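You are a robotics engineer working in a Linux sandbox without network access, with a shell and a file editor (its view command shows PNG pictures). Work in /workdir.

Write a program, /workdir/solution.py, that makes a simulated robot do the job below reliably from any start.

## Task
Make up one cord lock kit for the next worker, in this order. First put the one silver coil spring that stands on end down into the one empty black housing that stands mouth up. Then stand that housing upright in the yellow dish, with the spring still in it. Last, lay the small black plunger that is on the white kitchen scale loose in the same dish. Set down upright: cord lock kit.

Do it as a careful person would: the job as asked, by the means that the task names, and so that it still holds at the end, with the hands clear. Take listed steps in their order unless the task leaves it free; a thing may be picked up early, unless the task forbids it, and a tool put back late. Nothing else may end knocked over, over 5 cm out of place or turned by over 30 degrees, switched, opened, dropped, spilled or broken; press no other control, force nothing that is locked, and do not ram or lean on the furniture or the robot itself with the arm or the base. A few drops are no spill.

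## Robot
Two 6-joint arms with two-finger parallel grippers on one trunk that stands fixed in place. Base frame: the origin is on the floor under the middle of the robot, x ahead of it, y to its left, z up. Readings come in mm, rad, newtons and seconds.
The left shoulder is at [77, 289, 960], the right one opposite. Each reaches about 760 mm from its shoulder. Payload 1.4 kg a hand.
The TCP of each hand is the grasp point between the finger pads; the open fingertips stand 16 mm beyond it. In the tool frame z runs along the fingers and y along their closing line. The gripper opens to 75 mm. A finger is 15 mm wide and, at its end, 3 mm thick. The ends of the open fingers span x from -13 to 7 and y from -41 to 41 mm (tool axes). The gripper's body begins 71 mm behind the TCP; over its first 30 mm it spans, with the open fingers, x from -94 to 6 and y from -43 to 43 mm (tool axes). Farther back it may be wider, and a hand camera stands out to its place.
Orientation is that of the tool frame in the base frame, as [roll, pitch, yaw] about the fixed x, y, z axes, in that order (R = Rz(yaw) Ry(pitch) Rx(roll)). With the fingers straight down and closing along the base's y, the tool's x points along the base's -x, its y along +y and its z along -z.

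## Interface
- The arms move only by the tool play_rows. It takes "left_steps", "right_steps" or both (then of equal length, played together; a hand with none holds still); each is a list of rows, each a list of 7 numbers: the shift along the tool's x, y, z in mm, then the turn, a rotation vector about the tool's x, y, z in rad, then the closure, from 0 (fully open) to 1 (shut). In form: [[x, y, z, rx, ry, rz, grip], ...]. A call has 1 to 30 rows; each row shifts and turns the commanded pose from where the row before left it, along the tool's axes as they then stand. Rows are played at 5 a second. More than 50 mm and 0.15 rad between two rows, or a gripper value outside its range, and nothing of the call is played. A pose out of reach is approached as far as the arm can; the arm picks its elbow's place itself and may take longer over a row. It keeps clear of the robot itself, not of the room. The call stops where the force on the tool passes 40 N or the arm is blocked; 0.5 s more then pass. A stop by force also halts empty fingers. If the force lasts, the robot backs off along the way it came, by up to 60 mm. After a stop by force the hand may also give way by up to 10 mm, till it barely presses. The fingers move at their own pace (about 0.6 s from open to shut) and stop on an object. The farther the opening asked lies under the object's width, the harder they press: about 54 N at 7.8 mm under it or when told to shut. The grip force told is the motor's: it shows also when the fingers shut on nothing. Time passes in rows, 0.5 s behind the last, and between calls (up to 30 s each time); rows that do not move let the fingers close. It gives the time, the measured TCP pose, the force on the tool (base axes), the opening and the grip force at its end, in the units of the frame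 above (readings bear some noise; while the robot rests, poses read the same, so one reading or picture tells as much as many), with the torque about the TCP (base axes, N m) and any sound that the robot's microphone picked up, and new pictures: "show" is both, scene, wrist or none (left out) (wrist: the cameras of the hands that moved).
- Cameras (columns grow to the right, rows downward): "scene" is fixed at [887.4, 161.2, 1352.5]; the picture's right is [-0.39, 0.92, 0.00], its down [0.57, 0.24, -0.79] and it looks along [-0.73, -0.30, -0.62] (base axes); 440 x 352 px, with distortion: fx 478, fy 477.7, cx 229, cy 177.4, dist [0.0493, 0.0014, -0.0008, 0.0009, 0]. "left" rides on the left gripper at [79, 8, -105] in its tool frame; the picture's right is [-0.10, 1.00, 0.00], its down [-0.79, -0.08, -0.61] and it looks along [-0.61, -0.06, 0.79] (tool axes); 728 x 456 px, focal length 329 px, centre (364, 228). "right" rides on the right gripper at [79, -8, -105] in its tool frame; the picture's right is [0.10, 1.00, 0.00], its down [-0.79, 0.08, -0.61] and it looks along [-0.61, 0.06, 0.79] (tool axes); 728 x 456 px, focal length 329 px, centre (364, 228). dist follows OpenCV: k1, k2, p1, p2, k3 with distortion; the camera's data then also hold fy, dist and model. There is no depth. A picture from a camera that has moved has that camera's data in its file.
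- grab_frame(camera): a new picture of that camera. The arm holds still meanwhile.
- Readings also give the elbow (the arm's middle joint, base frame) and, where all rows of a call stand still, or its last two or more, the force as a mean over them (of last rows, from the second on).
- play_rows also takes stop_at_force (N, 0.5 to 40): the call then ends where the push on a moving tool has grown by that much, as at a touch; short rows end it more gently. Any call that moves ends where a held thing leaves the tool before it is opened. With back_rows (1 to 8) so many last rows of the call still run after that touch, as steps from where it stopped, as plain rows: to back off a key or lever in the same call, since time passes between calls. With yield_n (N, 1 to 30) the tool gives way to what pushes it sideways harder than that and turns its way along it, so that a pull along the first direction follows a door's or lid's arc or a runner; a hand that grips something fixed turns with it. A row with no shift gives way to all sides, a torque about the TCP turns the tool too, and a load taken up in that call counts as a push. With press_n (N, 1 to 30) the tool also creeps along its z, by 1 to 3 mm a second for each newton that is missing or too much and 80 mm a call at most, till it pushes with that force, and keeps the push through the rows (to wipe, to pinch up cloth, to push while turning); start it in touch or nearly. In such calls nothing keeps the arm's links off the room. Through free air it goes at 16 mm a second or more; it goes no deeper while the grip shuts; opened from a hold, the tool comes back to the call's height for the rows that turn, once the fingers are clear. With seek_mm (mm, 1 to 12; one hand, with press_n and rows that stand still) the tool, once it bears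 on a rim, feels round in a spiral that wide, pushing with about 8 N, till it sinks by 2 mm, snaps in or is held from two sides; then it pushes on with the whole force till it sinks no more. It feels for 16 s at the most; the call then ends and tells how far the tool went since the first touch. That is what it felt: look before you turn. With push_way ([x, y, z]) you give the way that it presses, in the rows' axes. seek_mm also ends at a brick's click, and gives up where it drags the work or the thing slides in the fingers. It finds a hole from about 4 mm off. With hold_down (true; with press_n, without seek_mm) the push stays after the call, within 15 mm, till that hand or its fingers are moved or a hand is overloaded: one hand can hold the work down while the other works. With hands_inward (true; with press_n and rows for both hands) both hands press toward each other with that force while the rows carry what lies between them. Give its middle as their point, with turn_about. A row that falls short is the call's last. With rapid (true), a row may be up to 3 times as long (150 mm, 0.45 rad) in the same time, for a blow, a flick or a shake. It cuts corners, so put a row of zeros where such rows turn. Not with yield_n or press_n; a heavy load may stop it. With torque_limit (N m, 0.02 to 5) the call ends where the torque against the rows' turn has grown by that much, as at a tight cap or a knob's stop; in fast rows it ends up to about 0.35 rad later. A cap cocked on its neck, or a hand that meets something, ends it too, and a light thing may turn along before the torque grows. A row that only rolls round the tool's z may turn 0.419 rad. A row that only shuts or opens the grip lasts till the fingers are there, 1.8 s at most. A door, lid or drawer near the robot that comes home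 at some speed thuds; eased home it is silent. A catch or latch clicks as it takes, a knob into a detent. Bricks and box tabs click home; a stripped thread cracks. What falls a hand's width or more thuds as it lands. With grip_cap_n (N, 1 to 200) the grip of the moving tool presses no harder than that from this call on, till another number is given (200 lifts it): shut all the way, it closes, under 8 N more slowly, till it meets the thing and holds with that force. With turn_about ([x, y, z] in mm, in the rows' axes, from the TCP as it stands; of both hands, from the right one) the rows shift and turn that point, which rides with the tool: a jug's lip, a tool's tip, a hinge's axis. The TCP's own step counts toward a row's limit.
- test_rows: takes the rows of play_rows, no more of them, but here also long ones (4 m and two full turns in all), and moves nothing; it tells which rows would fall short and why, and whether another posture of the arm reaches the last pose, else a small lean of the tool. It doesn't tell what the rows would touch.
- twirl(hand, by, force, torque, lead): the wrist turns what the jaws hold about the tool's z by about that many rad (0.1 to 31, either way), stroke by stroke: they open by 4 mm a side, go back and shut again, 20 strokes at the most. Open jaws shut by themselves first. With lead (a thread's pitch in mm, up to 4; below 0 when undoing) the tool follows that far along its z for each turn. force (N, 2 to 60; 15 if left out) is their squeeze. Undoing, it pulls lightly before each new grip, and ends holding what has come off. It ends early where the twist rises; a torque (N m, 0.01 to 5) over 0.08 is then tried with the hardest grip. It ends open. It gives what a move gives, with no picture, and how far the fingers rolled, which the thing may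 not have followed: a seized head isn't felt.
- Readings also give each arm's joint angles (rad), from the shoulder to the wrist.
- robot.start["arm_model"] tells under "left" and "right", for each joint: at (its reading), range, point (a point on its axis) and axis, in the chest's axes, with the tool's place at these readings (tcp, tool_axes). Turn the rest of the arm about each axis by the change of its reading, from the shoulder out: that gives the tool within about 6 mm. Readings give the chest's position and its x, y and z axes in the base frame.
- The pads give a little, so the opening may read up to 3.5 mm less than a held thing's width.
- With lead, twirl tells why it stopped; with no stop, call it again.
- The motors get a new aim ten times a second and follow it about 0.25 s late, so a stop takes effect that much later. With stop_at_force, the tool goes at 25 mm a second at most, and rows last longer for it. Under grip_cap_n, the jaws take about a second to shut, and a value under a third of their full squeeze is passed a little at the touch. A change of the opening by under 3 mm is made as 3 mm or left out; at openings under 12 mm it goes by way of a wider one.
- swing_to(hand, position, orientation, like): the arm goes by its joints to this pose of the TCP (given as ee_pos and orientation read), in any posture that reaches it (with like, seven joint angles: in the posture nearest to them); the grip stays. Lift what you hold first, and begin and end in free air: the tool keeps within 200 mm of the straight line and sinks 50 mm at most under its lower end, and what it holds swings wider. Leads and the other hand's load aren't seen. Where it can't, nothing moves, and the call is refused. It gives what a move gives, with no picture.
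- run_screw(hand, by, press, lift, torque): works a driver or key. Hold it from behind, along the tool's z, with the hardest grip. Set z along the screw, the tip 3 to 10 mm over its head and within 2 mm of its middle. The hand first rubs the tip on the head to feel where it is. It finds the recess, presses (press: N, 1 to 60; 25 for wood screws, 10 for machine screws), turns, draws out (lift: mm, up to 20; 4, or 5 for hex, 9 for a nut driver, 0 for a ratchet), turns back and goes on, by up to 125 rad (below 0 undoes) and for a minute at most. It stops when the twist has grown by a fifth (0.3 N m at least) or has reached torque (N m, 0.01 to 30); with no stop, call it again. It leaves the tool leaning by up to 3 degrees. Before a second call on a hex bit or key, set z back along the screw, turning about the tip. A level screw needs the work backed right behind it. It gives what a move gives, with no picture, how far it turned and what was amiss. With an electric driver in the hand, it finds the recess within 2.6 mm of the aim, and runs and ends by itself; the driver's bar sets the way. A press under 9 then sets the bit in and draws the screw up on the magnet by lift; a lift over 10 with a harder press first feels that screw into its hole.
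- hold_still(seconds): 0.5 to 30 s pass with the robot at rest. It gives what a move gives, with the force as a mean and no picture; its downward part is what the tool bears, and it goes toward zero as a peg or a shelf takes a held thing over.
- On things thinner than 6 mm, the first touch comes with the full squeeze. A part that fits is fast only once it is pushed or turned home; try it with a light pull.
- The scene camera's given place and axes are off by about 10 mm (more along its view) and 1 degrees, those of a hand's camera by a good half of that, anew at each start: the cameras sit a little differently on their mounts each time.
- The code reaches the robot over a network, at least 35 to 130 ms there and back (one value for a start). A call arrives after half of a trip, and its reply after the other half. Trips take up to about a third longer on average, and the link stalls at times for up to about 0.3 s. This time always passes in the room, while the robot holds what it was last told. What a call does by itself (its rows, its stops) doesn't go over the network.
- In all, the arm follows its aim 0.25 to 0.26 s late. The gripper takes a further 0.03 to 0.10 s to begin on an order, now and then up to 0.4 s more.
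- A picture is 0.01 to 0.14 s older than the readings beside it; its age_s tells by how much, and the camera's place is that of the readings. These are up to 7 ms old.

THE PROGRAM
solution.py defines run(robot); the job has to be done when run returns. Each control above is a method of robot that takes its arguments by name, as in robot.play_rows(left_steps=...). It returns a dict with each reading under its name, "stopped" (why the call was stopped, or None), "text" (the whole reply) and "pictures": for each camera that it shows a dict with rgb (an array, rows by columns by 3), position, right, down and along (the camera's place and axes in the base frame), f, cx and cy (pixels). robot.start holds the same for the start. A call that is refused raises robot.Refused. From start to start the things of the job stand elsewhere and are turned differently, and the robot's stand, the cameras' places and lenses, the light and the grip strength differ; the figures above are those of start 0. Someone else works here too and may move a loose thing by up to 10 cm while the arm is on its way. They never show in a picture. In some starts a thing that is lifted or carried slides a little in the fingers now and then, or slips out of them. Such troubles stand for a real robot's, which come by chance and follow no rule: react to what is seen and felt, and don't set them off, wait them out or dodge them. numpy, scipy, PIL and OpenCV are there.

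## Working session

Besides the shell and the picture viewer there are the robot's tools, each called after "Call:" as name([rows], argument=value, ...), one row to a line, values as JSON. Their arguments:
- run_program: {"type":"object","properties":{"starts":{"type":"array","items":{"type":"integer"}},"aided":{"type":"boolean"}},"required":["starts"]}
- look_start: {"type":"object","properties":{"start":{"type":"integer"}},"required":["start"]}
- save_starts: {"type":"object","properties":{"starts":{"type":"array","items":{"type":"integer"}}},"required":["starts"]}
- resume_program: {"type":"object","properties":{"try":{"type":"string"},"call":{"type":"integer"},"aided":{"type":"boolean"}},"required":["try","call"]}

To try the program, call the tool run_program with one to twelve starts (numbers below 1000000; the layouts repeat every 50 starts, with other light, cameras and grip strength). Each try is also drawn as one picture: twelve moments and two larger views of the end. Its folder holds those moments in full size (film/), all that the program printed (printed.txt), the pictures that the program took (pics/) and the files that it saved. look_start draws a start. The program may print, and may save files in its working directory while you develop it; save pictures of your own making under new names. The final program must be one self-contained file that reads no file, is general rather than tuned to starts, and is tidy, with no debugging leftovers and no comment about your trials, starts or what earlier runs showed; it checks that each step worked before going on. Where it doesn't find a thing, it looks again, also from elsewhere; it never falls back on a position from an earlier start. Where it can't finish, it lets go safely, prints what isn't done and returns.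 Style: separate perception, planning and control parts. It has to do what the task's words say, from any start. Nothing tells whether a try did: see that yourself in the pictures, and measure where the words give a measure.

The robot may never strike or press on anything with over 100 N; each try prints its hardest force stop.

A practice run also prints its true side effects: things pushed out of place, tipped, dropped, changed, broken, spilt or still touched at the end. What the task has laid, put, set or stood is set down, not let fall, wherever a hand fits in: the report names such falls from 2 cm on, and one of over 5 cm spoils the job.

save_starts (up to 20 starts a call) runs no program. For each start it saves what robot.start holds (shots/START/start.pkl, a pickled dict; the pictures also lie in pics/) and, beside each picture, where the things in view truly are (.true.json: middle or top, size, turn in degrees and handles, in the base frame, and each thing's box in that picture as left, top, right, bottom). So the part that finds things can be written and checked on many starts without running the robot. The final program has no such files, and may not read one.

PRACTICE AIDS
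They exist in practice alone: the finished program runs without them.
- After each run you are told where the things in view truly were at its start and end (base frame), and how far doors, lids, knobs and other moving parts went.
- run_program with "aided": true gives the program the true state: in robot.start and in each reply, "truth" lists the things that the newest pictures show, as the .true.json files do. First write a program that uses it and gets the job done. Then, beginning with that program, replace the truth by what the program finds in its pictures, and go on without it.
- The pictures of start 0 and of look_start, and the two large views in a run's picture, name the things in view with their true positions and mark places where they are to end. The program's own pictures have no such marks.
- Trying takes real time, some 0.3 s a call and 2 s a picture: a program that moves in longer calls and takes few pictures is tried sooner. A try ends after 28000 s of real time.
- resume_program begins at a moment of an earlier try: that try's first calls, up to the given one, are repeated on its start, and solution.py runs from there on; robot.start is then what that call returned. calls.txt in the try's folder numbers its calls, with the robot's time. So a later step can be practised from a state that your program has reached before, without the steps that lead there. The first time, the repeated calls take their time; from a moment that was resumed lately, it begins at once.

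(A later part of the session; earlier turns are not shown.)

```bash
cd /workdir && ls && wc -l src/*.py && cat src/f_job.py
```

```text
all.pkl
ba.py
build.py
cal0.pkl
cal26.pkl
cal8.pkl
calfit.py
calfit2.py
calfit3.py
crops.py
d1.py
d2.py
d3.py
d4.py
d5.py
dev_mover.py
dev_tail.py
ds
dsl.py
e1.py
e10.py
e11.py
e12.py
e13.py
e14.py
e15.py
e16.py
e2.py
e3.py
e4.py
e5.py
e6.py
e7.py
e8.py
e9.py
ed.py
em.pk
exp_base.py
fingers.pkl
fingfit.py
fingfit2.py
h_new.py
hv.pkl
ins.sh
kin.py
lg.sh
lib.py
lin.pkl
m.png
m1.png
mkds.py
mkexp.py
mont.py
moves.pkl
nov.pkl
o1.txt
o2.txt
p1.py
p2.py
p3.py
p4.py
p5.py
pics
pl_dark.pkl
r31.pkl
rect.py
replay.py
runs
scalefit.py
shots
sol_015.py
sol_016.py
sol_017.py
sol_021.py
sol_023.py
sol_047_final.py
solution.py
src
src_021
src_028
src_038
src_042
src_045
src_047
start0
summ.py
t1.py
t10.py
t11.py
t12.py
t13.py
t14.py
t15.py
t16.py
t17.py
t18.py
t19.py
t2.py
t20.py
t21.py
t22.py
t23.py
t24.py
t25.py
t26.py
t27.py
t28.py
t29.py
t3.py
t30.py
t31.py
t32.py
t33.py
t34.py
t35.py
t36.py
t37.py
t38.py
t39.py
t4.py
t40.py
t41.py
t42.py
t43.py
t44.py
t45.py
t46.py
t47.py
t48.py
t49.py
t5.py
t50.py
t51.py
t52.py
t53.py
t54.py
t54_021_start14.pkl
t54_021_start17.pkl
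t55.py
t56.py
t57.py
t58.py
t59.py
t6.py
t60.py
t61.py
t62.py
t63.py
t64.py
t65.py
t66.py
t67.py
t68.py
t69.py
t7.py
t70.py
t71.py
t72.py
t73.py
t74.py
t75.py
t8.py
t80.py
t81.py
t82.py
t83.py
t84.py
t85.py
t86.pkl
t86.py
t87.py
t88.py
t9.py
tab.py
vw.py
  120 src/a_geom.py
  261 src/b2_things.py
  329 src/b_see.py
  200 src/c_world.py
  245 src/d_plan.py
  187 src/e_arm.py
  625 src/f_job.py
 1967 total


# ---------------------------------------------------------------- control: looking

class Lookout:
    """Moves the hands' cameras about to calibrate them and to find things."""

    CALIBRATION_VIEWS = ((190, 0, 12, 0), (150, -45, 0, 0), (110, -45, 20, 10), (100, 0, 5, -12), (150, 45, 0, 0),
                         (110, 40, 20, 0), (150, 0, 30, 12), (120, -20, 8, 0), (120, 20, 15, -8), (170, -30, 5, 8))
    SWEEP = ((380, 170), (560, 170), (520, -20), (380, 350))
    AROUND = np.array([(0, 0), (-70, 60), (-70, -60), (70, 0)])

    def __init__(self, robot):
        self.robot, self.world = robot, World(robot.start)
        self.arms = {hand: Arm(robot, hand, self.world) for hand in HANDS}
        self.first_views = [View(robot.start["pictures"]["scene"])]
        self.first_views += [self.world.view(hand, robot.start) for hand in HANDS]
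        self.active, self.calibrated, self.view = None, set(), None

    def place(self, name):
        return self.world.place(self.world.things[name])

    def activate(self, hand):
        """That arm, with the other one out of its way."""
        for other in HANDS:
            if other != hand and self.active in (None, other):
                self.arms[other].park()
        self.active = hand
        return self.arms[hand]

    def use(self, hand):
        if hand not in self.calibrated:
            self.calibrate(hand)
        return self.activate(hand)

    def overviews(self, hands, near=None):
        """Sets of wide views from high up: of the surroundings of a place, or else of the whole table."""
        if near is None:
            yield self.first_views
        for hand in hands:
            side = 1 if hand == "left" else -1
            for x, y in np.array(self.SWEEP) * [1, side] if near is None else near[:2] + self.AROUND:
                target = np.array([x, y, self.world.table])
                pose = look_pose(self.world, hand, target, 240, lead=0.3, least_height=OVER_ALL)
                if pose is not None and self.activate(hand).visit(pose, OVER_ALL):
                    yield [self.arms[hand].look()]
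        if self.active and not self.arms[self.active].held:
            self.arms[self.active].park()
        yield [View(self.robot.grab_frame(camera="scene")["pictures"]["scene"])]

    def calibrate(self, hand):
        """Look at the scale from several poses, with the fingers standing out against it."""
        world = self.world
        if "scale" in world.things and self.calibrate_over_scale(self.activate(hand)):
            return
        for views in self.overviews(HANDS):
            for _, pose in sorted((locate_scale(view, world.table) for view in views), key=lambda fit: -fit[0]):
                if pose is not None:
                    world.expect("scale", pose, pose[2])
                    if self.calibrate_over_scale(self.activate(hand)):
                        return
        raise Trouble("the scale was not found")

    def calibrate_over_scale(self, arm):
        world, good, fingers = self.world, 0, [0, 0]
        for k, (distance, *angles) in enumerate(self.CALIBRATION_VIEWS):
            pose = look_pose(world, arm.hand, self.place("scale") + SCALE_TOP * UP, distance, *np.radians(angles), -0.06)
            arm.spread((50, 34, 60)[k % 3])
            if not arm.visit(pose, 100):
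                continue
            view = arm.look()
            view.finger_edges = find_fingers(view, 12 if min(fingers) else 40)
            for edges in view.finger_edges:
                fingers[int(edges.points[0, 1] > 0)] += 1
            edges = find_scale(view, world.table, world.things["scale"].pose)
            if edges is not None:
                world.note(view, "scale", edges)
                good += 1
            world.adjust(view, 4)
            dbg("cal", arm.hand, k, good, fingers, world.things["scale"].pose, world.table)  #DBG
            if good >= 7 and min(fingers) >= 3 or k >= 3 and not good:
                break
        if good >= 3 and min(fingers) >= 1:
            self.calibrated.add(arm.hand)
        return arm.hand in self.calibrated

    def sight(self, arm, name, within=130.0, bearing=False):
        """Take a picture and find a thing within some mm of where it was; tells whether it was found.

        With bearing, the fingertips bear on the ground beside it.
        """
        world, view = self.world, arm.look()
        place = self.place(name)
        if name == "dish":
            edges = find_dish(view, world.table, place)
        elif name == "plunger":
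            scale = world.support(place)[0] == "scale" and find_scale(view, world.table, world.things["scale"].pose)
            if scale:
                world.note(view, "scale", scale)
            edges = find_plunger(view, place, within, world.dark_things())
        else:
            thing, flat = world.things[name], unit(view.camera.p - place - HOUSING_TOP * UP)[2] < 0.42
            edges = track_housing(view, place, thing.pose[2]) if name == "housing" and thing.seen and flat else None
            edges = edges or find_upright(view, name, place, within, world.off_scale)
        if edges is not None:
            dbg("see", name, edges.place - place, round(np.degrees(edges.yaw)), getattr(view, "dbg", 0), *(["glint", float(glint_in_mouth(view, edges.place, edges.yaw))] if name == "housing" else []))  #DBG
            world.note(view, name, edges)
        else: dbg("see", name, "NOT FOUND", getattr(view, "dbg", 0))  #DBG
        if bearing and world.things[name].seen:
            view.bears_beside, world.things[name].felt_by = world.things[name], arm.hand
        world.adjust(view)
        self.view = view
        return edges is not None

    def inspect(self, arm, name, within=130.0):
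        """Look at a thing from afar and then from near; tells whether it is there."""
        arm.spread(40)
        views = [(110, 0), (90, 0.4), (90, -0.4)] if name == "dish" else [(100, 0), (45, 0.7), (45, -0.7), (45, 0)]
        found = 0
        for k, (distance, swing) in enumerate(views):
            if k == 0 and self.world.things[name].seen and name != "dish":
                distance = 60
            if not arm.visit(look_pose(self.world, arm.hand, self.place(name) + 20 * UP, distance, swing, lead=0.15)):
                continue
            found += self.sight(arm, name, within)
            if found >= 2 and self.world.things[name].seen >= (2 if name == "dish" else 3) or k == 1 and not found:
                break
        return min(found, self.world.things[name].seen) >= 2

    def spring_inside(self, arm):
        """Look steeply into the housing along its long side, from where its cord hole doesn't glint."""
        for distance, swing in ((45, 0.0), (80, 0.3), (80, -0.3), (35, 0.2), (35, -0.2), (110, 0.0)):
            swing += off_line(self.world, arm.hand)
            pose = look_pose(self.world, arm.hand, self.place("housing") + 20 * UP, distance, swing, lead=0.3)
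            if arm.visit(pose) and self.sight(arm, "housing"):
                place, yaw = self.place("housing"), self.world.things["housing"].pose[2]
                along = abs(unit((self.view.camera.p - place) * [1, 1, 0]) @ heading(yaw)) > 0.75
                if along and glint_in_mouth(self.view, place, yaw) > 1.45:
                    return True
        return False

    def free_spot(self, hand):
        """The nearest place for the housing that a picture shows to be bare, or None."""
        arm, spots = self.use(hand), work_spots(self.world, hand)
        while spots:
            if arm.visit(look_pose(self.world, hand, spots[0], 160, lead=0.22)):
                view = arm.look()
                for spot in spots:
                    if is_bare(view, spot):
                        return spot
            spots = [spot for spot in spots if np.linalg.norm(spot - spots[0]) > 70]
        return None

    def leads(self, name, views):
        """Places where these views may show a thing, likeliest first."""
        table = self.world.table
        if name == "dish":
            return [edges.place for edges in (find_dish(view, table) for view in views) if edges is not None]
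        found = [spot for view in views for spot in spots(view, table, name == "spring")]
        return [place for _, place in sorted(found, key=lambda spot: -spot[0])
                if place[0] > 200 and self.world.off_scale(place)]

    def locate(self, name, hand=None):
        if not self.search(name, hand):
            raise Trouble(f"the {name} was not found")

    def make_known(self, name, hand):
        """Have that hand look at a thing, unless it was the last to do so."""
        if self.world.things[name].seen_by != hand:
            self.locate(name, hand)

    def search(self, name, hand=None):
        """Look for a thing where it was last, then follow the leads in wider views; tells whether it was found."""
        world, tried = self.world, []
        last = self.place(name) if name in world.things else None
        if last is not None and self.inspect(self.use(hand or self.hand_for(last)), name):
            return True
        for views in self.overviews([hand] if hand else HANDS if last is None else [self.active], last):
            for place in self.leads(name, views)[:4]:
                chosen = hand or self.hand_for(place)
                if (world.kinematics[chosen].distance(place) > (800 if name == "dish" else 660)
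                        or any(np.linalg.norm(place - p) < 25 for p in tried)
                        or last is not None and np.linalg.norm(place - last) > 200):
                    continue
                tried.append(place)
                arm = self.use(chosen)
                world.expect(name, place)
                if self.inspect(arm, name, 70):
                    return True
        world.things.pop(name, None)
        return False

    def hand_for(self, place):
        if self.active and self.world.kinematics[self.active].distance(place) < 600:
            return self.active
        return nearest_hands(self.world, place)[0]


# ---------------------------------------------------------------- control: the job

class Held:
    """A thing between the fingers: its foot's place and its axes in the tool frame, and where it was taken."""

    def __init__(self, name, place, yaw, p, R):
        self.name, self.origin = name, (place, R)
        self.foot, self.axes = R.T @ (place - p) * [1, 0, 1], R.T @ turn(yaw * UP)


class Job(Lookout):
    GRIP_FORCE = {"spring": 4, "housing": 14, "plunger": 12}
    HELD_WIDTH = {"spring": (3.5, 7.5), "housing": (7.5, 13.5), "plunger": (6.5, 13.0)}
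    MOST_STEPS, MOST_TROUBLES = 20, 8

    def __init__(self, robot):
        super().__init__(robot)
        self.inserted = self.loaded = False
        self.pull_left, self.plunger_turns = LONGEST_PULL, 0

    def watch(self, arm, thing, bearing=False):
        """Look at a thing that should not have moved; tells whether it was seen."""
        seen = self.sight(arm, thing.name, bearing=bearing)
        if self.world.things[thing.name] is not thing:
            self.world.alarms += 1
            raise Trouble(f"the {thing.name} is no longer where it was")
        return seen

    def straddle(self, grasp, heights):
        """Bring the open fingers down astride a thing through these heights over the hold, looking on the way."""
        arm, thing, unseen = self.use(grasp.hand), self.world.things[grasp.name], 0
        arm.spread(grasp.opening)
        p, R = grasp.pose(self.world.place(thing))
        arm.travel(p + 40 * UP, R)
        for height in heights:
            unseen = 0 if self.watch(arm, thing) else unseen + 1
            if unseen > 1:
                raise Trouble(f"the {thing.name} is no longer in view")
            arm.move(*grasp.pose(self.world.place(thing) + height * UP), 4, settle=True)
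        return arm

    def close_in(self, arm, grasp, height, within):
        """Bring the fingers to rest at a height over the hold, within so many mm along, across and up."""
        thing = self.world.things[grasp.name]
        for slack in np.linspace(1, 2, 12):
            self.watch(arm, thing)
            p, R = grasp.pose(self.world.place(thing) + height * UP)
            miss = (p - arm.pose()[0]) @ turn(grasp.yaw * UP)
            dbg("take", grasp.name, "miss", miss)  #DBG
            if (np.abs(miss) < slack * np.array(within)).all():
                return
            arm.move(p, R, 4, settle=True)
        raise Trouble(f"the fingers did not come to rest at the {grasp.name}")

    def feel_ground(self, arm, grasp):
        """Lower the fingers astride a thing till they touch what it rests on, to know how high that is."""
        world, thing = self.world, self.world.things[grasp.name]
        foot = world.place(thing)
        if grasp.room(world, foot - (arm.tip() - foot)[2] * UP) < 1.5:
            return
        for depth in (6, 12):
            arm.shift((foot[2] - depth - arm.tip()[2]) * UP, 2.0, joints=arm.IN_PLANE)
            dbg("feel", grasp.name, (arm.tip() - foot)[2], np.array(arm.reply[arm.hand + "_contact_force"]))  #DBG
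            if (arm.tip() - foot)[2] > 3.5 - depth:
                self.watch(arm, thing, bearing=True)
                dbg("felt", thing.pose[3], world.table, world.place(thing) - foot)  #DBG
                break
        for other in world.things.values():
            if {thing.name, other.name} == {"spring", "housing"} and not other.felt_by:
                other.pose[3] = thing.pose[3]
< truncated lines 453-503 >
...s long side pointing along that hand's arm."""
        place = self.place(name)
        holders = nearest_hands(self.world, place) if name == "plunger" else sorted(HANDS, key=lambda h: h != hand)
        plan = plan_turn(self.world, holders, name, hand, place if spot is None else spot)
        if plan is None:
            raise Trouble(f"the {name} is out of reach")
        grasp, R = plan
        dbg("TURN", name, grasp.hand, np.degrees(grasp.pitch), spot)  #DBG
        self.make_known(name, grasp.hand)
        arm = self.take(grasp)
        spot = arm.held.origin[0] if spot is None else np.r_[spot[:2], arm.held.origin[0][2]]
        height = 9 if name == "plunger" or np.linalg.norm(spot - arm.foot()) < 10 else CARRY_HEIGHT
        arm.shift(height * UP, 7, tolerance=15)
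        arm.carry(spot + height * UP, R, 8 if height < 10 else 22)
        self.set_down(arm, spot, R, 22)
        self.locate(name, hand)

    def spring_into_housing(self):
        world = self.world
        self.locate("spring")
        hand = nearest_hands(world, self.place("spring"), self.place("housing"))[0]
        self.make_known("spring", hand)
        self.make_known("housing", hand)
        awkward = world.kinematics[hand].distance(self.place("housing")) > UPRIGHT_REACH or not plan_spring(world, hand)
        spot = self.free_spot(hand) if awkward else None
        if spot is not None or abs(off_line(world, hand)) > 0.2:
            self.line_up("housing", hand, spot)
        grasp = plan_spring(world, hand)
        if grasp is None:
            raise Trouble("the spring is out of reach")
        dbg("SPRING", grasp.hand, np.degrees([grasp.pitch, off_line(world, hand)]))  #DBG
        beside = Grasp(hand, "housing", along_housing(world, hand), grasp.pitch, WAYS["housing"][0][1])
        if not world.things["housing"].felt_by and beside.room(world, self.place("housing")) > 3:
            self.feel_ground(self.straddle(beside, (20, 0)), beside)
            self.arms[hand].shift(30 * UP, 8)
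        arm = self.take(grasp)
        self.lift(arm)
        for aside in (0, 0, 0.35, -0.35, 0, 0.7, -0.7):
            if self.hover(arm, self.over_housing(arm, grasp), aside) and self.insert(arm):
                self.inserted = True
                return self.seat_spring(hand)
            arm.shift(max(12 - self.spring_offset(arm)[2], 2) * UP, 3, joints=arm.IN_PLANE)
        raise Trouble("the spring did not go into the housing")

    def over_housing(self, arm, grasp):
        """Carry the held spring to over the housing, wherever that now is; gives the hand's axes."""
        world = self.world
        for _ in range(3):
            housing, R = world.things["housing"], grasp.turned(along_housing(world, arm.hand))
            arm.carry(np.r_[housing.pose[:2], world.table + CARRY_HEIGHT], R, 22)
            if not self.sight(arm, "housing"):
                self.locate("housing", arm.hand)
            elif world.things["housing"] is housing:
                return R
            if abs(off_line(world, arm.hand)) > 0.4:
                raise Trouble("the housing has been turned")
            world.things["housing"].pose[3] = housing.pose[3]
        raise Trouble("the housing doesn't stay in view")

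    def hover(self, arm, R, aside):
        """Bring the held spring to rest over the mouth, so many mm aside of its middle; tells whether it got there."""
        housing = self.world.things["housing"]
        seen = housing.seen
        arm.carry(self.place("housing") + (HOUSING_TOP + 12) * UP, R, 4, settle=True)
        for slack in np.linspace(1, 2, 12):
            along, across, height = self.aim_spring(arm)
            if not 3.5 < height < 8.5 or abs(along) > 1.2 * slack or abs(across - aside) > 1.5:
                arm.carry(self.place("housing") + (HOUSING_TOP + 6) * UP, R, 4, settle=True)
            elif abs(across - aside) > 0.2 * slack:
                arm.sidestep(across - aside)
            else:
                return self.world.things["housing"] is housing and housing.seen > seen
        return False

    def sink(self, arm, depth, middle=True, settle=False):
        """Lower the held spring's foot to a depth in the mouth, or in its middle; gives its offset and depth."""
        along, _, height = self.spring_offset(arm)
        arm.shift(-middle * along * heading(arm.kinematics.bearing(arm.foot())) - (height + depth) * UP, 2.0,
                  settle=settle, joints=arm.IN_PLANE)
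        along, _, height = self.spring_offset(arm)
        dbg("sink", depth, settle, along, -height); peek(arm)  #DBG
        return along, -height

    def insert(self, arm):
        """Lower the held spring into the mouth and let go of it over the bore; tells whether it got there."""
        along, depth = self.sink(arm, 4.5)
        entered = depth > 3.0
        if not entered and depth > 1.5 and -0.9 < along < 1.3:
            along, depth = self.sink(arm, 5.8, middle=False)
            entered = depth > 3.5
        if not entered or abs(along) > 2.0:
            return False
        for slack in np.linspace(0.5, 1.3, 6):
            if abs(along) < slack and 3.5 < depth < 7.7:
                arm.open(15)
                peek(arm)  #DBG
                arm.shift(30 * UP, 8)
                return True
            along, depth = self.sink(arm, 5.8, settle=True)
        return False

    def seat_spring(self, hand):
        """Pinch along the mouth just over its rim, till nothing is felt there: that rights a spring which has caught."""
        world, arm = self.world, self.arms[hand]
        grasp = next(holds(world, [hand], "housing", ways=ALONG_MOUTH), None)
        if grasp is None:
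            return
        world.expect("housing", self.place("housing"), world.things["housing"].pose[2])
        self.sight(arm, "housing")
        over = HOUSING_TOP + 2.5 - lowest_tip(*grasp.pose(np.zeros(3)), 0)[2]
        self.straddle(grasp, (over + 10, over))
        for _ in range(4):
            self.close_in(arm, grasp, over, (2.5, 0.7, 0.9))
            arm.grip(self.GRIP_FORCE["spring"])
            width = arm.opening
            dbg("PINCH", width, (arm.tip() - self.place("housing"))[2]); peek(arm)  #DBG
            arm.open(grasp.opening)
            if width < EMPTY:
                return
            over += 1.5 * (width > self.HELD_WIDTH["spring"][1])
        raise Trouble("the spring does not drop into the housing")

    def spring_offset(self, arm):
        """The held spring's foot from the mouth: how far beyond it, to its right and over it."""
        R, off = arm.pose()[1], arm.foot() - self.place("housing") - HOUSING_TOP * UP
        return -off @ unit(R[:, 0] * [1, 1, 0]), -off @ unit(R[:, 1] * [1, 1, 0]), off[2]

    def aim_spring(self, arm):
        """Look at the held spring and the mouth beyond it; gives the spring's offset."""
        world, view, held = self.world, arm.look(), arm.held
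        mask = np.zeros(view.grey.shape, np.uint8)
        fill_hull(mask, view.tool_camera.project(held.foot + SHAPES["spring"] @ held.axes.T))
        clear = view.clear * (1 - cv2.dilate(mask, disc(3)))
        edges = trace_mouth(view, self.place("housing"), world.things["housing"].pose[2], clear)
        dbg("  mouth", None if edges is None else (edges.place - self.place("housing"), len(edges.points)))  #DBG
        if edges is not None:
            world.note(view, "housing", edges)
        world.adjust(view)
        dbg("aim", np.array(self.spring_offset(arm))); tru(arm)  #DBG
        return self.spring_offset(arm)

    def draw_dish_nearer(self, hand, p, R, pull):
        """Take the dish by its near rim and slide it a little toward the robot."""
        dbg("PULL", hand, pull)  #DBG
        arm, dish = self.use(hand), self.world.things["dish"]
        rim = p - self.place("dish")
        arm.spread(32)
        arm.travel(p - 45 * R[:, 2], R)
        for back in (30, 0):
            if not self.sight(arm, "dish") or self.world.things["dish"] is not dish:
                raise Trouble("the dish is no longer where it was")
            arm.move(self.place("dish") + rim - back * R[:, 2], R, 8, settle=True)
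        peek(arm)  #DBG
        before, allowed = self.place("dish"), self.pull_left
        self.pull_left -= np.linalg.norm(pull)
        arm.open(9)
        peek(arm); dbg(arm.opening)  #DBG
        arm.shift(pull, 5)
        peek(arm)  #DBG
        arm.open(32)
        arm.shift(-30 * R[:, 2], 8)
        self.world.expect("dish", before + pull)
        self.locate("dish", hand)
        self.pull_left = allowed - np.linalg.norm(self.place("dish") - before)
        tru(arm); dbg("left", self.pull_left)  #DBG

    def over_dish(self, arm, grasp, spot_for):
        """Carry the held thing to over its spot in the dish; gives that spot and the hand's axes."""
        checked = None
        for _ in range(4):
            dish, found = self.world.things["dish"], spot_for(self.world, grasp)
            if found is None:
                break
            spot, R = found
            arm.carry(np.r_[spot[:2], self.world.table + OVER_RIM], R, 22)
            tru(arm)  #DBG
            before = self.place("dish")
            if not self.sight(arm, "dish") and dish is not checked:
                self.locate("dish", arm.hand)
                checked = self.world.things["dish"]
            elif self.world.things["dish"] is dish:
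                return spot + self.place("dish") - before, R
        raise Trouble("no spot in the dish is in reach")

    def housing_into_dish(self):
        world = self.world
        self.locate("dish")
        hands = nearest_hands(world, self.place("dish"))
        if not serves_dish(world, hands[0], PITCHES[-2]):
            plan = plan_pull(world, self.pull_left) if self.pull_left > 10 else None
            if plan is not None:
                return self.draw_dish_nearer(*plan)
            if not serves_dish(world, hands[0], PITCHES[-1]):
                raise Trouble("the dish is out of reach")
        grasp = plan_housing(world, hands)
        if grasp is None:
            in_line = abs(off_line(world, hands[0])) < 0.2
            return self.line_up("housing", hands[0], self.free_spot(hands[0]) if in_line else None)
        dbg("HOUSING", grasp.hand, np.degrees([grasp.pitch, off_line(world, grasp.hand)]))  #DBG
        self.make_known("dish", grasp.hand)
        self.locate("housing", grasp.hand)
        grasp = plan_housing(world, [grasp.hand]) or grasp
        arm = self.take(grasp)
        self.lift(arm)
        self.set_down(arm, *self.over_dish(arm, grasp, housing_spot), 21)

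    def plunger_into_dish(self):
        world = self.world
        hands = nearest_hands(world, self.place("dish"))
        grasp = plan_plunger(world, hands, PITCHES[-1] if self.plunger_turns > 1 else PITCHES[-3])
        if grasp is None:
            self.plunger_turns += 1
            return self.line_up("plunger", hands[0], nearer_spot(world, hands[0]))
        dbg("PLUNGER", grasp.hand, np.degrees(grasp.pitch), grasp.opening)  #DBG
        self.make_known("plunger", grasp.hand)
        grasp = plan_plunger(world, [grasp.hand], PITCHES[-1]) or grasp
        arm = self.take(grasp)
        self.lift(arm)
        self.set_down(arm, *self.over_dish(arm, grasp, plunger_spot), arm.opening + 7, False)

    def in_dish(self, name):
        return name in self.world.things and self.world.support(self.place(name))[0] == "dish"

    def spring_is_in(self):
        """Whether the spring that was let go in the mouth shows inside the housing, or at least nowhere else."""
        if self.spring_inside(self.arms[self.active]):
            return True
        if self.search("spring"):
            return False
        print("Not confirmed: the spring was let go in the housing, but can't be seen in it")
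        return True

    def next_step(self):
        """Look at how the work stands; gives the step to do, or None if all is done."""
        self.locate("housing")
        if self.inserted and not self.loaded:
            self.inserted = self.loaded = self.spring_is_in()
        if not self.loaded:
            return self.spring_into_housing
        if not self.in_dish("housing"):
            return self.housing_into_dish
        if "plunger" not in self.world.things:
            self.world.expect("plunger", self.place("scale"))
        if self.in_dish("plunger") and len(dark_marks(self.view, dish_floor(self.world), 36, self.world.dark_things())):
            return None
        self.locate("plunger")
        return None if self.in_dish("plunger") else self.plunger_into_dish

    def recover(self):
        """Stand whatever the hand still holds back where it was taken, and draw the hand up."""
        if self.active is None:
            return
        arm = self.arms[self.active]
        if arm.held and arm.opening < EMPTY:
            self.world.expect(arm.held.name, arm.foot())
            arm.open(20)
        if arm.stopped:
            arm.regain()
        if arm.held:
            place, R = arm.held.origin
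            arm.shift(max(self.world.table + OVER_RIM - arm.foot()[2], 0) * UP, 10, tolerance=np.inf)
            arm.carry(np.r_[place[:2], self.world.table + OVER_RIM], R, 22)
            self.set_down(arm, place, R, arm.opening + 10)
        arm.rise(60)

    def work(self):
        """Do step after step, and try again after a trouble; gives the trouble that ended the work, or None."""
        troubles = []
        for _ in range(self.MOST_STEPS):
            try:
                self.recover()
                step = self.next_step()
                if step is None:
                    return None
                step()
            except (Trouble, self.robot.Refused) as trouble:
                troubles.append(str(trouble))
                dbg("TROUBLE", trouble); print(len(_REC), trouble); peek(self.arms[self.active])  #DBG
                if sum("not found" in t for t in troubles) > 1: break  #DBG
                if len(troubles) >= self.MOST_TROUBLES:
                    break
        return troubles[-1] if troubles else "the steps did not hold"

    def withdraw(self):
        """Let go of whatever is held and take the hands clear of the work."""
        for _ in range(3):
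            try:
                self.recover()
                return self.arms[self.active or HANDS[0]].park()
            except (Trouble, self.robot.Refused) as trouble:
                print("While withdrawing:", trouble)

    def undone(self):
        steps = {"putting the spring into the housing": self.loaded,
                 "standing the housing in the dish": self.in_dish("housing"),
                 "laying the plunger in the dish": self.in_dish("plunger")}
        return [step for step, done in steps.items() if not done] or ["the last check of the kit"]


def run(robot):
    job = Job(robot)
    try:
        trouble = job.work()
    finally:
        job.withdraw()
    if trouble:
        print(f"Not done: {', '.join(job.undone())}, because {trouble}")
```

```bash
cd /workdir && cat src/d_plan.py src/e_arm.py
```

```text
# ---------------------------------------------------------------- planning

class Trouble(Exception):
    """A step that could not be done."""


CARRY_HEIGHT, OVER_RIM, OVER_ALL = 45.0, 54.0, 215.0
UPRIGHT_REACH, LONGEST_PULL, SPRING_HOLD = 450.0, 41.0, 9.5
PITCHES = np.radians(np.arange(0, 49, 3))
WIDTHS = {"spring": 5.0, "housing": 11.0, "plunger": 10.0}
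WAYS = {"spring": [(swing, 18.0) for swing in np.radians([0, 25, -25, 50, -50, 75, -75, 100, -100])],
        "housing": [(0.0, 25.0)], "plunger": [(0.0, 23.0)]}
ALONG_MOUTH = [(np.pi / 2, 26.0)]


def hand_points(opening):
    """Points on the fingers, the gripper's body and the camera, in the tool frame."""
    depths = np.array([16, 11, 6, 1, -4, -12, -20, -32, -45, -68])
    thick = np.interp(-depths, [-16, 4, 45, 68], [3, 6.5, 27, 31])
    back = np.interp(-depths, [-16, 4, 68], [-5, -23, -70])
    section = ((0, 0), (0, 1), (0.5, 0.8), (1, 0), (1, 0.5))
    one = np.vstack([np.c_[6 + (back - 6) * k, thick * j, depths] for k, j in section])
    return np.vstack([finger(one, -1, opening), finger(one, 1, opening),
                      box([6, -44, -94], [-43, 0, 43], [-71, -101]), CAMERA + box([-12, 12], [-22, 0, 22], [-14, 8])])


def clearance(world, points, names):
    """How near the points come to these things, in mm."""
    nearest = 100.0
    for thing in (world.things[name] for name in names if name in world.things):
        x, y, z = ((points - world.place(thing)) @ turn(thing.pose[2] * UP)).T
        if thing.name == "dish":
            radius = np.hypot(x, y)
            inner = ((z - DISH_FLOOR) * 23 - (radius - 32) * 30) / np.hypot(23, 30)
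            gap = np.where((radius < 55) & (z < DISH_RIM), inner,
                           np.hypot(np.maximum(np.abs(radius - 57.5) - 2.5, 0), np.maximum(z - DISH_RIM, 0)))
        else:
            half, top = {"scale": (np.array(SCALE_SIZE) / 2, SCALE_TOP), "spring": ((3, 3), SPRING_LENGTH),
                         "housing": ((9.5, 6), HOUSING_TOP), "plunger": ((10, 6), PLUNGER_HEIGHT)}[thing.name]
            gap = np.linalg.norm(np.maximum([np.abs(x) - half[0], np.abs(y) - half[1], z - top], 0), axis=0)
        nearest = min(nearest, gap.min())
    return nearest


class Grasp:
    """A hand's hold on a thing: the hand's axes, and the place of the thing's foot in the tool frame."""

    def __init__(self, hand, name, yaw, pitch, opening):
        self.hand, self.name, self.yaw, self.pitch, self.opening = hand, name, yaw, pitch, opening
        lean = np.sin(pitch)
        point, height = {
            "spring": ([0.5 + 5 * lean, 0.0, TIP], SPRING_HOLD + (5.5 - 5 * lean) * lean),
            "housing": ([0.0, 0.0, 9.0], 16.0),
            "plunger": ([0.5 + 4 * lean, 0.0, 13.5], 0.6 + 2.5 * np.cos(pitch) + (5.5 - 4 * lean) * lean),
        }[name]
        self.axes = self.turned(yaw)
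        self.foot = point - height * self.axes[2]

    def turned(self, yaw):
        return tool_axes(yaw, self.pitch)

    def pose(self, foot, R=None):
        R = self.axes if R is None else R
        return foot - R @ self.foot, R

    def room(self, world, foot, R=None, names=None, opening=None):
        """The hand's clearance from the other things with the held one's foot at a place."""
        p, R = self.pose(foot, R)
        names = names or set(world.things) - {self.name, world.support(foot)[0]}
        return clearance(world, p + hand_points(opening or self.opening) @ R.T, names)

    def reaches(self, world, foot, R=None):
        p, R = self.pose(foot, R)
        lift = max(world.table + CARRY_HEIGHT + 5 - foot[2], 30)
        bend = np.interp(np.arccos(min(-R[2, 2], 1)), PITCHES[[-5, -1]], [0.6, 0.35])
        return all(world.kinematics[self.hand].posture(p + z * UP, R, bend=bend) is not None for z in (0.0, lift))


def facing(yaw, bearing):
    """The two headings along an axis, the one nearer to the bearing first."""
    near = bearing + wrap(yaw - bearing, np.pi)
    return near, near - np.sign(near - bearing) * np.pi


def nearest_hands(world, *places):
    return sorted(HANDS, key=lambda hand: max(world.kinematics[hand].distance(p) for p in places))


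def look_pose(world, hand, target, distance, swing=0.0, pitch=0.0, roll=0.0, lead=0.0, least_height=50.0):
    """A pose from which the camera sees target about that far beyond the fingertips.

    With lead (rad) the target shows that far clear of the fingers.
    """
    kinematics = world.kinematics[hand]
    camera = world.mounts[hand][0] + world.errors[hand][World.SHIFT]
    sight = turn([0, lead, 0]) @ unit(np.array([6.0, 0, TIP]) - camera)
    for more in np.radians(np.arange(0, 61, 4)):
        for farther in (0, 40, 80):
            for yaw in kinematics.bearing(target) + swing * np.array([1, 0.5]):
                R = tool_axes(yaw, pitch + more) @ turn([roll, 0, 0])
                p = target - R @ (camera + sight * (141 + distance + farther))
                low = (p + hand_points(75) @ R.T)[:, 2].min()
                if pitch + more < 0.8 and low > world.table + least_height and kinematics.posture(p, R) is not None:
                    return p, R
    return None


def holds(world, hands, name, least_room=3.0, ways=None):
    """The holds on a thing that are in reach and clear of the others, the steepest first.

    Each way is a turn from the thing's own axis and the opening that it needs.
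    """
    thing = world.things[name]
    foot = world.place(thing)
    for pitch in PITCHES:
        for hand in hands:
            bearing = world.kinematics[hand].bearing(foot)
            for swing, opening in ways or WAYS[name]:
                for yaw in [bearing + swing] if name == "spring" else facing(thing.pose[2] + swing, bearing):
                    grasp = Grasp(hand, name, yaw, pitch, opening)
                    room = min(grasp.room(world, foot, opening=width) for width in (opening, WIDTHS[name]))
                    if abs(yaw - bearing) < 1.9 and room > least_room and grasp.reaches(world, foot):
                        yield grasp


def off_line(world, hand):
    """By how much the housing's long side is turned from the line to that hand's shoulder."""
    housing = world.things["housing"]
    return wrap(housing.pose[2] - world.kinematics[hand].bearing(housing.pose), np.pi)


def work_spots(world, hand):
    """Places round the housing, nearest first, where that hand has room to work with its fingers straight down."""
    spots = world.place(world.things["housing"]) + np.vstack([ring(radius, 0, 24) for radius in range(30, 256, 15)])
    return [spot for spot in spots if spot[0] > 300 and 300 < world.kinematics[hand].distance(spot) < UPRIGHT_REACH - 20
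            and clearance(world, spot[None], ["spring", "scale", "dish"]) > 45]


def plan_turn(world, holders, name, hand, spot):
    """A hold with which a thing can be put on a spot in line with that hand's arm, and the holder's axes there."""
    for holder in holders:
        for grasp in holds(world, [holder], name):
            yaw = facing(world.kinematics[hand].bearing(spot), world.kinematics[holder].bearing(spot))[0]
            if all(grasp.room(world, spot, R) > 2 and grasp.reaches(world, spot, R)
                   for R in map(grasp.turned, np.linspace(yaw, grasp.yaw, 4))):
                return grasp, grasp.turned(yaw)
    return None


def plan_spring(world, hand):
    """A hold on the spring that also reaches the housing's mouth."""
    mouth = world.place(world.things["housing"]) + HOUSING_TOP * UP
    for least_room in (6.0, 1.5):
        for grasp in holds(world, [hand], "spring", least_room):
            if grasp.reaches(world, mouth - 10 * UP, grasp.turned(world.kinematics[hand].bearing(mouth))):
                return grasp
    return None


def along_housing(world, hand):
    """The heading of the housing's long side that points away from that hand's shoulder."""
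    return world.kinematics[hand].bearing(world.things["housing"].pose) + off_line(world, hand)


def dish_floor(world):
    return world.place(world.things["dish"]) + DISH_FLOOR * UP


def housing_spot(world, grasp):
    """Where in the dish the housing is stood, to one side, and the hand's axes there."""
    bearing = world.kinematics[grasp.hand].bearing(dish_floor(world))
    return dish_floor(world) + turn(bearing * UP) @ [-4 - 14 * np.sin(grasp.pitch), -14.0, 0], grasp.turned(bearing)


def serves_dish(world, hand, pitch):
    grasp = Grasp(hand, "housing", 0.0, pitch, 0.0)
    return grasp.reaches(world, *housing_spot(world, grasp))


def plan_housing(world, hands):
    """A hold on the housing with which it can be stood in the dish."""
    return next((grasp for grasp in holds(world, hands, "housing")
                 if grasp.reaches(world, *housing_spot(world, grasp))), None)


def plunger_spot(world, grasp):
    """The place in the dish, farthest from all, where a held plunger is laid and the hand's axes there, or None."""
    floor = dish_floor(world)
    bearing, opening = world.kinematics[grasp.hand].bearing(floor), grasp.opening - 6
    pitches = [pitch for pitch in PITCHES[PITCHES >= grasp.pitch]
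               if grasp.reaches(world, floor - 22 * heading(bearing), tool_axes(bearing, pitch))]
    for lift in (1.0, 8.0):
        for pitch in pitches[:5]:
            height, options = lift + PLUNGER_LENGTH / 2 * np.sin(pitch - grasp.pitch), []
            for spot in floor + np.vstack([ring(22, height, 24), ring(18, height, 16), ring(14, height, 8)]):
                for swing in np.radians([0, 20, -20]):
                    R = tool_axes(bearing + swing, pitch)
                    room = min(grasp.room(world, spot, R, ["housing"], opening) - 3,
                               grasp.room(world, spot + 3 * UP, R, ["dish", "scale"], opening) + 2,
                               clearance(world, spot + ring(10.0, 3, 12), ["housing"]) - 3)
                    options.append((room - abs(swing), spot, R))
            for room, spot, R in sorted(options, key=lambda option: -option[0]):
                if room > (5 if lift < 2 and pitch < pitches[:5][-1] else 2) and grasp.reaches(world, spot, R):
                    return spot, R
    return None


def plan_plunger(world, hands, flattest):
    """A hold on the plunger, leaning no more than that, with which it can be laid in the dish."""
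    grasps = (next(holds(world, [hand], "plunger"), None) for hand in hands)
    return next((grasp for grasp in grasps if grasp and grasp.pitch <= flattest and plunger_spot(world, grasp)), None)


def nearer_spot(world, hand):
    """A place for the plunger that is nearer to that hand, on what it lies on."""
    place = world.place(world.things["plunger"])
    way = -heading(world.kinematics[hand].bearing(place))
    steps = [step for step in (40, 20) if world.support(place + (step + 25) * way) == world.support(place)]
    return place + max(steps, default=0) * way


def plan_pull(world, longest):
    """A hand, its pose astride the dish's near rim, and a short pull that brings the dish nearer."""
    dish = world.place(world.things["dish"])
    body = dish + np.vstack([SHAPES["dish"], ring(54.0, SCALE_TOP)])
    others, options = set(world.things) - {"dish"}, []
    for hand in HANDS:
        kinematics = world.kinematics[hand]
        bearing = kinematics.bearing(dish)
        toward_scale = np.sign(np.cross(heading(bearing), world.place(world.things["scale"]) - dish)[2])
        for pitch in PITCHES:
            R = tool_axes(bearing, pitch) @ turn([0, 0, -toward_scale * np.pi / 2])
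            p = dish + DISH_RIM * UP - (DISH_RADIUS - 2) * heading(bearing) - 6 * R[:, 2]
            if kinematics.posture(p, R) is None or clearance(world, p + hand_points(30) @ R.T, others) < 4:
                continue
            for way in bearing + np.radians(np.arange(120, 241, 15)):
                for length in longest * np.array([1, 0.75, 0.5]):
                    pull = length * heading(way)
                    swept = np.vstack([body + pull / 2, body + pull])
                    if clearance(world, swept, others) > 5 and clearance(world, swept, ["housing"]) > 18:
                        options.append((kinematics.distance(dish + pull), hand, p, R, pull))
            break
    return min(options, key=lambda option: option[0])[1:] if options else None


# ---------------------------------------------------------------- control: one arm

EMPTY = 3.0


class Arm:
    """Moves a hand to true poses, making up for the calibrated errors and the joints' friction."""

    FRICTION = np.array([0.003, 0.012, 0.007, 0.005, 0.005, 0.005])
    FINEST = np.array([0.0015, 0.0008, 0.001, 0.002, 0.004, 0.004])
    SHAKE = np.outer(np.linspace(1.5, 0.3, 24) * np.cos(np.arange(24) * 2 * np.pi / 3),
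                     [0.005, 0.016, -0.016, 0.013, 0.007, 0.007])
    ALL, IN_PLANE, LAST = np.array([[1] * 6, [0, 1, 1, 1, 0, 0], [0] * 5 + [1]], bool)

    def __init__(self, robot, hand, world):
        self.robot, self.hand, self.world = robot, hand, world
        self.kinematics = world.kinematics[hand]
        self.bias, self.play, self.droop = np.zeros((3, 6))
        self.read(robot.start)
        self.way, self.settled = np.zeros((2, 6))
        self.take_aim()
        self.closure, self.held, self.stopped, self.barred = 0.0, None, False, []

    def take_aim(self):
        """Take the arm to be commanded to where it rests."""
        self.aim = self.joints + self.droop
        self.command = self.kinematics.forward(self.aim)

    def regain(self):
        """After a stop, go up a little and find out anew where the arm is commanded to."""
        droop, self.stopped = self.droop, False
        self.shift(20 * UP, 5, settle=True, tolerance=np.inf)
        self.droop = droop
        self.take_aim()

    def read(self, reply):
        self.reply, self.opening = reply, reply[self.hand + "_width"]
        R = Rotation.from_euler("xyz", reply[self.hand + "_orientation"]).as_matrix()
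        near = np.array(reply[self.hand + "_joint angles"])[Kinematics.JOINTS]
        p = np.array(reply[self.hand + "_ee_pos"], float)
        self.joints = self.kinematics.inverse(p, R, near, -0.1, -0.1)[0] + self.bias

    def error(self, joints):
        return self.world.joint_errors(self.hand, self.kinematics.gravity(joints)) + self.play

    def pose(self):
        return self.kinematics.forward(self.joints + self.error(self.joints))

    def foot(self):
        """Where the held thing's foot is."""
        p, R = self.pose()
        return p + R @ self.held.foot

    def tip(self):
        """Where the lowest corner of the fingertips is."""
        return lowest_tip(*self.pose(), self.opening)

    def look(self):
        self.reply = {**self.reply, **self.robot.grab_frame(camera=self.hand)}
        view = self.world.view(self.hand, self.reply, self.play)
        self.bias = self.bias + 0.5 * (view.joints - self.joints)
        self.joints, self.play = view.joints, view.play
        return view

    def move(self, p, R, pace=35.0, settle=False, joints=ALL, tolerance=5.0):
        """Go straight to a pose with these joints, by pace mm a row; with settle, precisely."""
        start, axes = self.pose()
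        spin = rotvec(axes.T @ R)
        count = int(np.ceil(max(np.linalg.norm(p - start) / pace, np.linalg.norm(spin) / 0.11, 1)))
        if np.linalg.norm(p - start) > 60:
            self.play = np.zeros(6)
        q, path = self.joints, []
        for share in np.arange(1, count + 1) / count:
            true, miss = self.kinematics.inverse(start + share * (p - start), axes @ turn(share * spin),
                                                 q + self.error(q), 0.08, 0.3)
            q = true - self.error(true)
            path.append(q)
        if miss > tolerance:
            raise Trouble(f"the {self.hand} hand can't reach {np.round(p)}")
        (self.settle if settle else self.follow)(path, joints)
        dbg("  mv", self.hand[0], len(path), settle, "lag", (self.aim - self.joints) * 1e3, "miss", (self.pose()[0] - p) @ turn(self.kinematics.bearing(p) * UP))  #DBG

    def shift(self, by, pace=35.0, **options):
        p, R = self.pose()
        self.move(p + by, R, pace, **options)

    def carry(self, place, R, pace, settle=False):
        """Take the held thing's foot to a place."""
        self.move(place - R @ self.held.foot, R, pace, settle)

    def sidestep(self, by):
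        """Move the fingertips along their closing line with the last joint alone, which is the finest."""
        lever = self.kinematics.jacobian(self.joints)[:3, 5] @ self.kinematics.forward(self.joints)[1][:, 1]
        self.settle([self.joints + self.LAST * by / lever], self.LAST)

    def follow(self, path, joints):
        """Play a path of joint readings. Each joint's aim leads it by its friction."""
        way, last, aims = self.way, self.joints, []
        for q in path:
            moves = np.abs(q - last) > self.FINEST
            way, last = np.where(moves, np.sign(q - last), way), np.where(moves, q, last)
            aims.append(last + self.droop + way * self.FRICTION)
        self.send(np.where(joints, aims, self.aim), rest=4)
        self.way = np.where(joints, way, self.way)

    def settle(self, path, joints):
        """Play a path with a dying tremor, which leaves the joints in the middle of their friction's dead band."""
        aims = np.vstack([path, path[-1] + self.SHAKE, path[-1]]) + self.droop
        self.send(np.where(joints, aims, self.aim))
        self.way, self.settled = np.where(joints, 0.0, self.way), self.settled + joints
        self.droop = self.droop + joints * (self.aim - self.joints - self.droop) / np.minimum(self.settled + 0.5, 5)

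    def send(self, aims, rest=1, **options):
        rows = []
        for aim in aims:
            shift, spin = self.step_to(aim)
            widest = np.abs(aim - self.aim).max()
            parts = 1 + int(max(np.linalg.norm(shift) / 46, np.linalg.norm(spin) / 0.14, widest / 0.15))
            rows += [self.row_to(q) for q in np.linspace(self.aim, aim, parts + 1)[1:]]
            self.aim = aim
        rows += [[0.0] * 6 + [self.closure]] * rest
        for end in range((len(rows) - 1) % 30 + 1, len(rows) + 1, 30):
            self.read(self.robot.play_rows(**{self.hand + "_steps": rows[max(end - 30, 0):end]}, **options))
            if self.reply["stopped"] or "out of reach" in self.reply["text"]:
                self.take_aim()
                self.stopped = True
                raise Trouble(f"the {self.hand} arm was stopped: {self.reply['stopped'] or 'out of reach'}")
        if self.held and self.opening < EMPTY:
            raise Trouble(f"the {self.held.name} is not in the hand")

    def step_to(self, q):
        (p, R), (to, axes) = self.command, self.kinematics.forward(q)
        return R.T @ (to - p), rotvec(R.T @ axes)

    def row_to(self, q):
        """The next row, in round figures that the robot follows exactly."""
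        (p, R), (shift, spin) = self.command, self.step_to(q)
        shift, spin = np.round(shift, 1), np.radians(np.round(np.degrees(spin), 2))
        self.command = p + R @ shift, R @ turn(spin)
        return [*map(float, shift), *map(float, spin), self.closure]

    def spread(self, opening):
        """Set empty fingers to an opening with the next move."""
        if not self.held:
            self.closure = 1 - opening / 75

    def open(self, opening):
        self.held = None
        self.spread(opening)
        self.send([self.aim])

    def grip(self, force):
        self.closure = 1.0
        self.send([self.aim] * 2, grip_cap_n=force)

    def rise(self, height):
        """Go straight up till the fingertips are that high over the table."""
        missing = self.world.table + height - self.tip()[2]
        if missing > 6:
            self.shift(missing * UP, 20, tolerance=np.inf)

    def travel(self, p, R, height=58.0):
        """Go to a pose, passing at least that high over the table."""
        self.rise(height)
        lack = self.world.table + height - (p + TIP * R[:, 2])[2]
        if lack > 6:
            self.move(p + lack * UP, R, tolerance=np.inf)
        self.move(p, R)

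    def visit(self, pose, height=58.0):
        """Go to a pose for a picture, unless there is none or it has failed before; tells whether it went."""
        if pose is None or any(np.linalg.norm(pose[0] - p) < 30 for p in self.barred):
            return False
        try:
            self.travel(*pose, height)
        except Trouble:
            if self.stopped or not self.held:
                self.barred.append(pose[0])
            raise
        return True

    def park(self):
        x, y, _ = self.kinematics.shoulder
        side = np.sign(y)
        self.travel(np.array([x + 220, y + side * 90, self.world.table + 240]), tool_axes(side * 0.3), 100)
```

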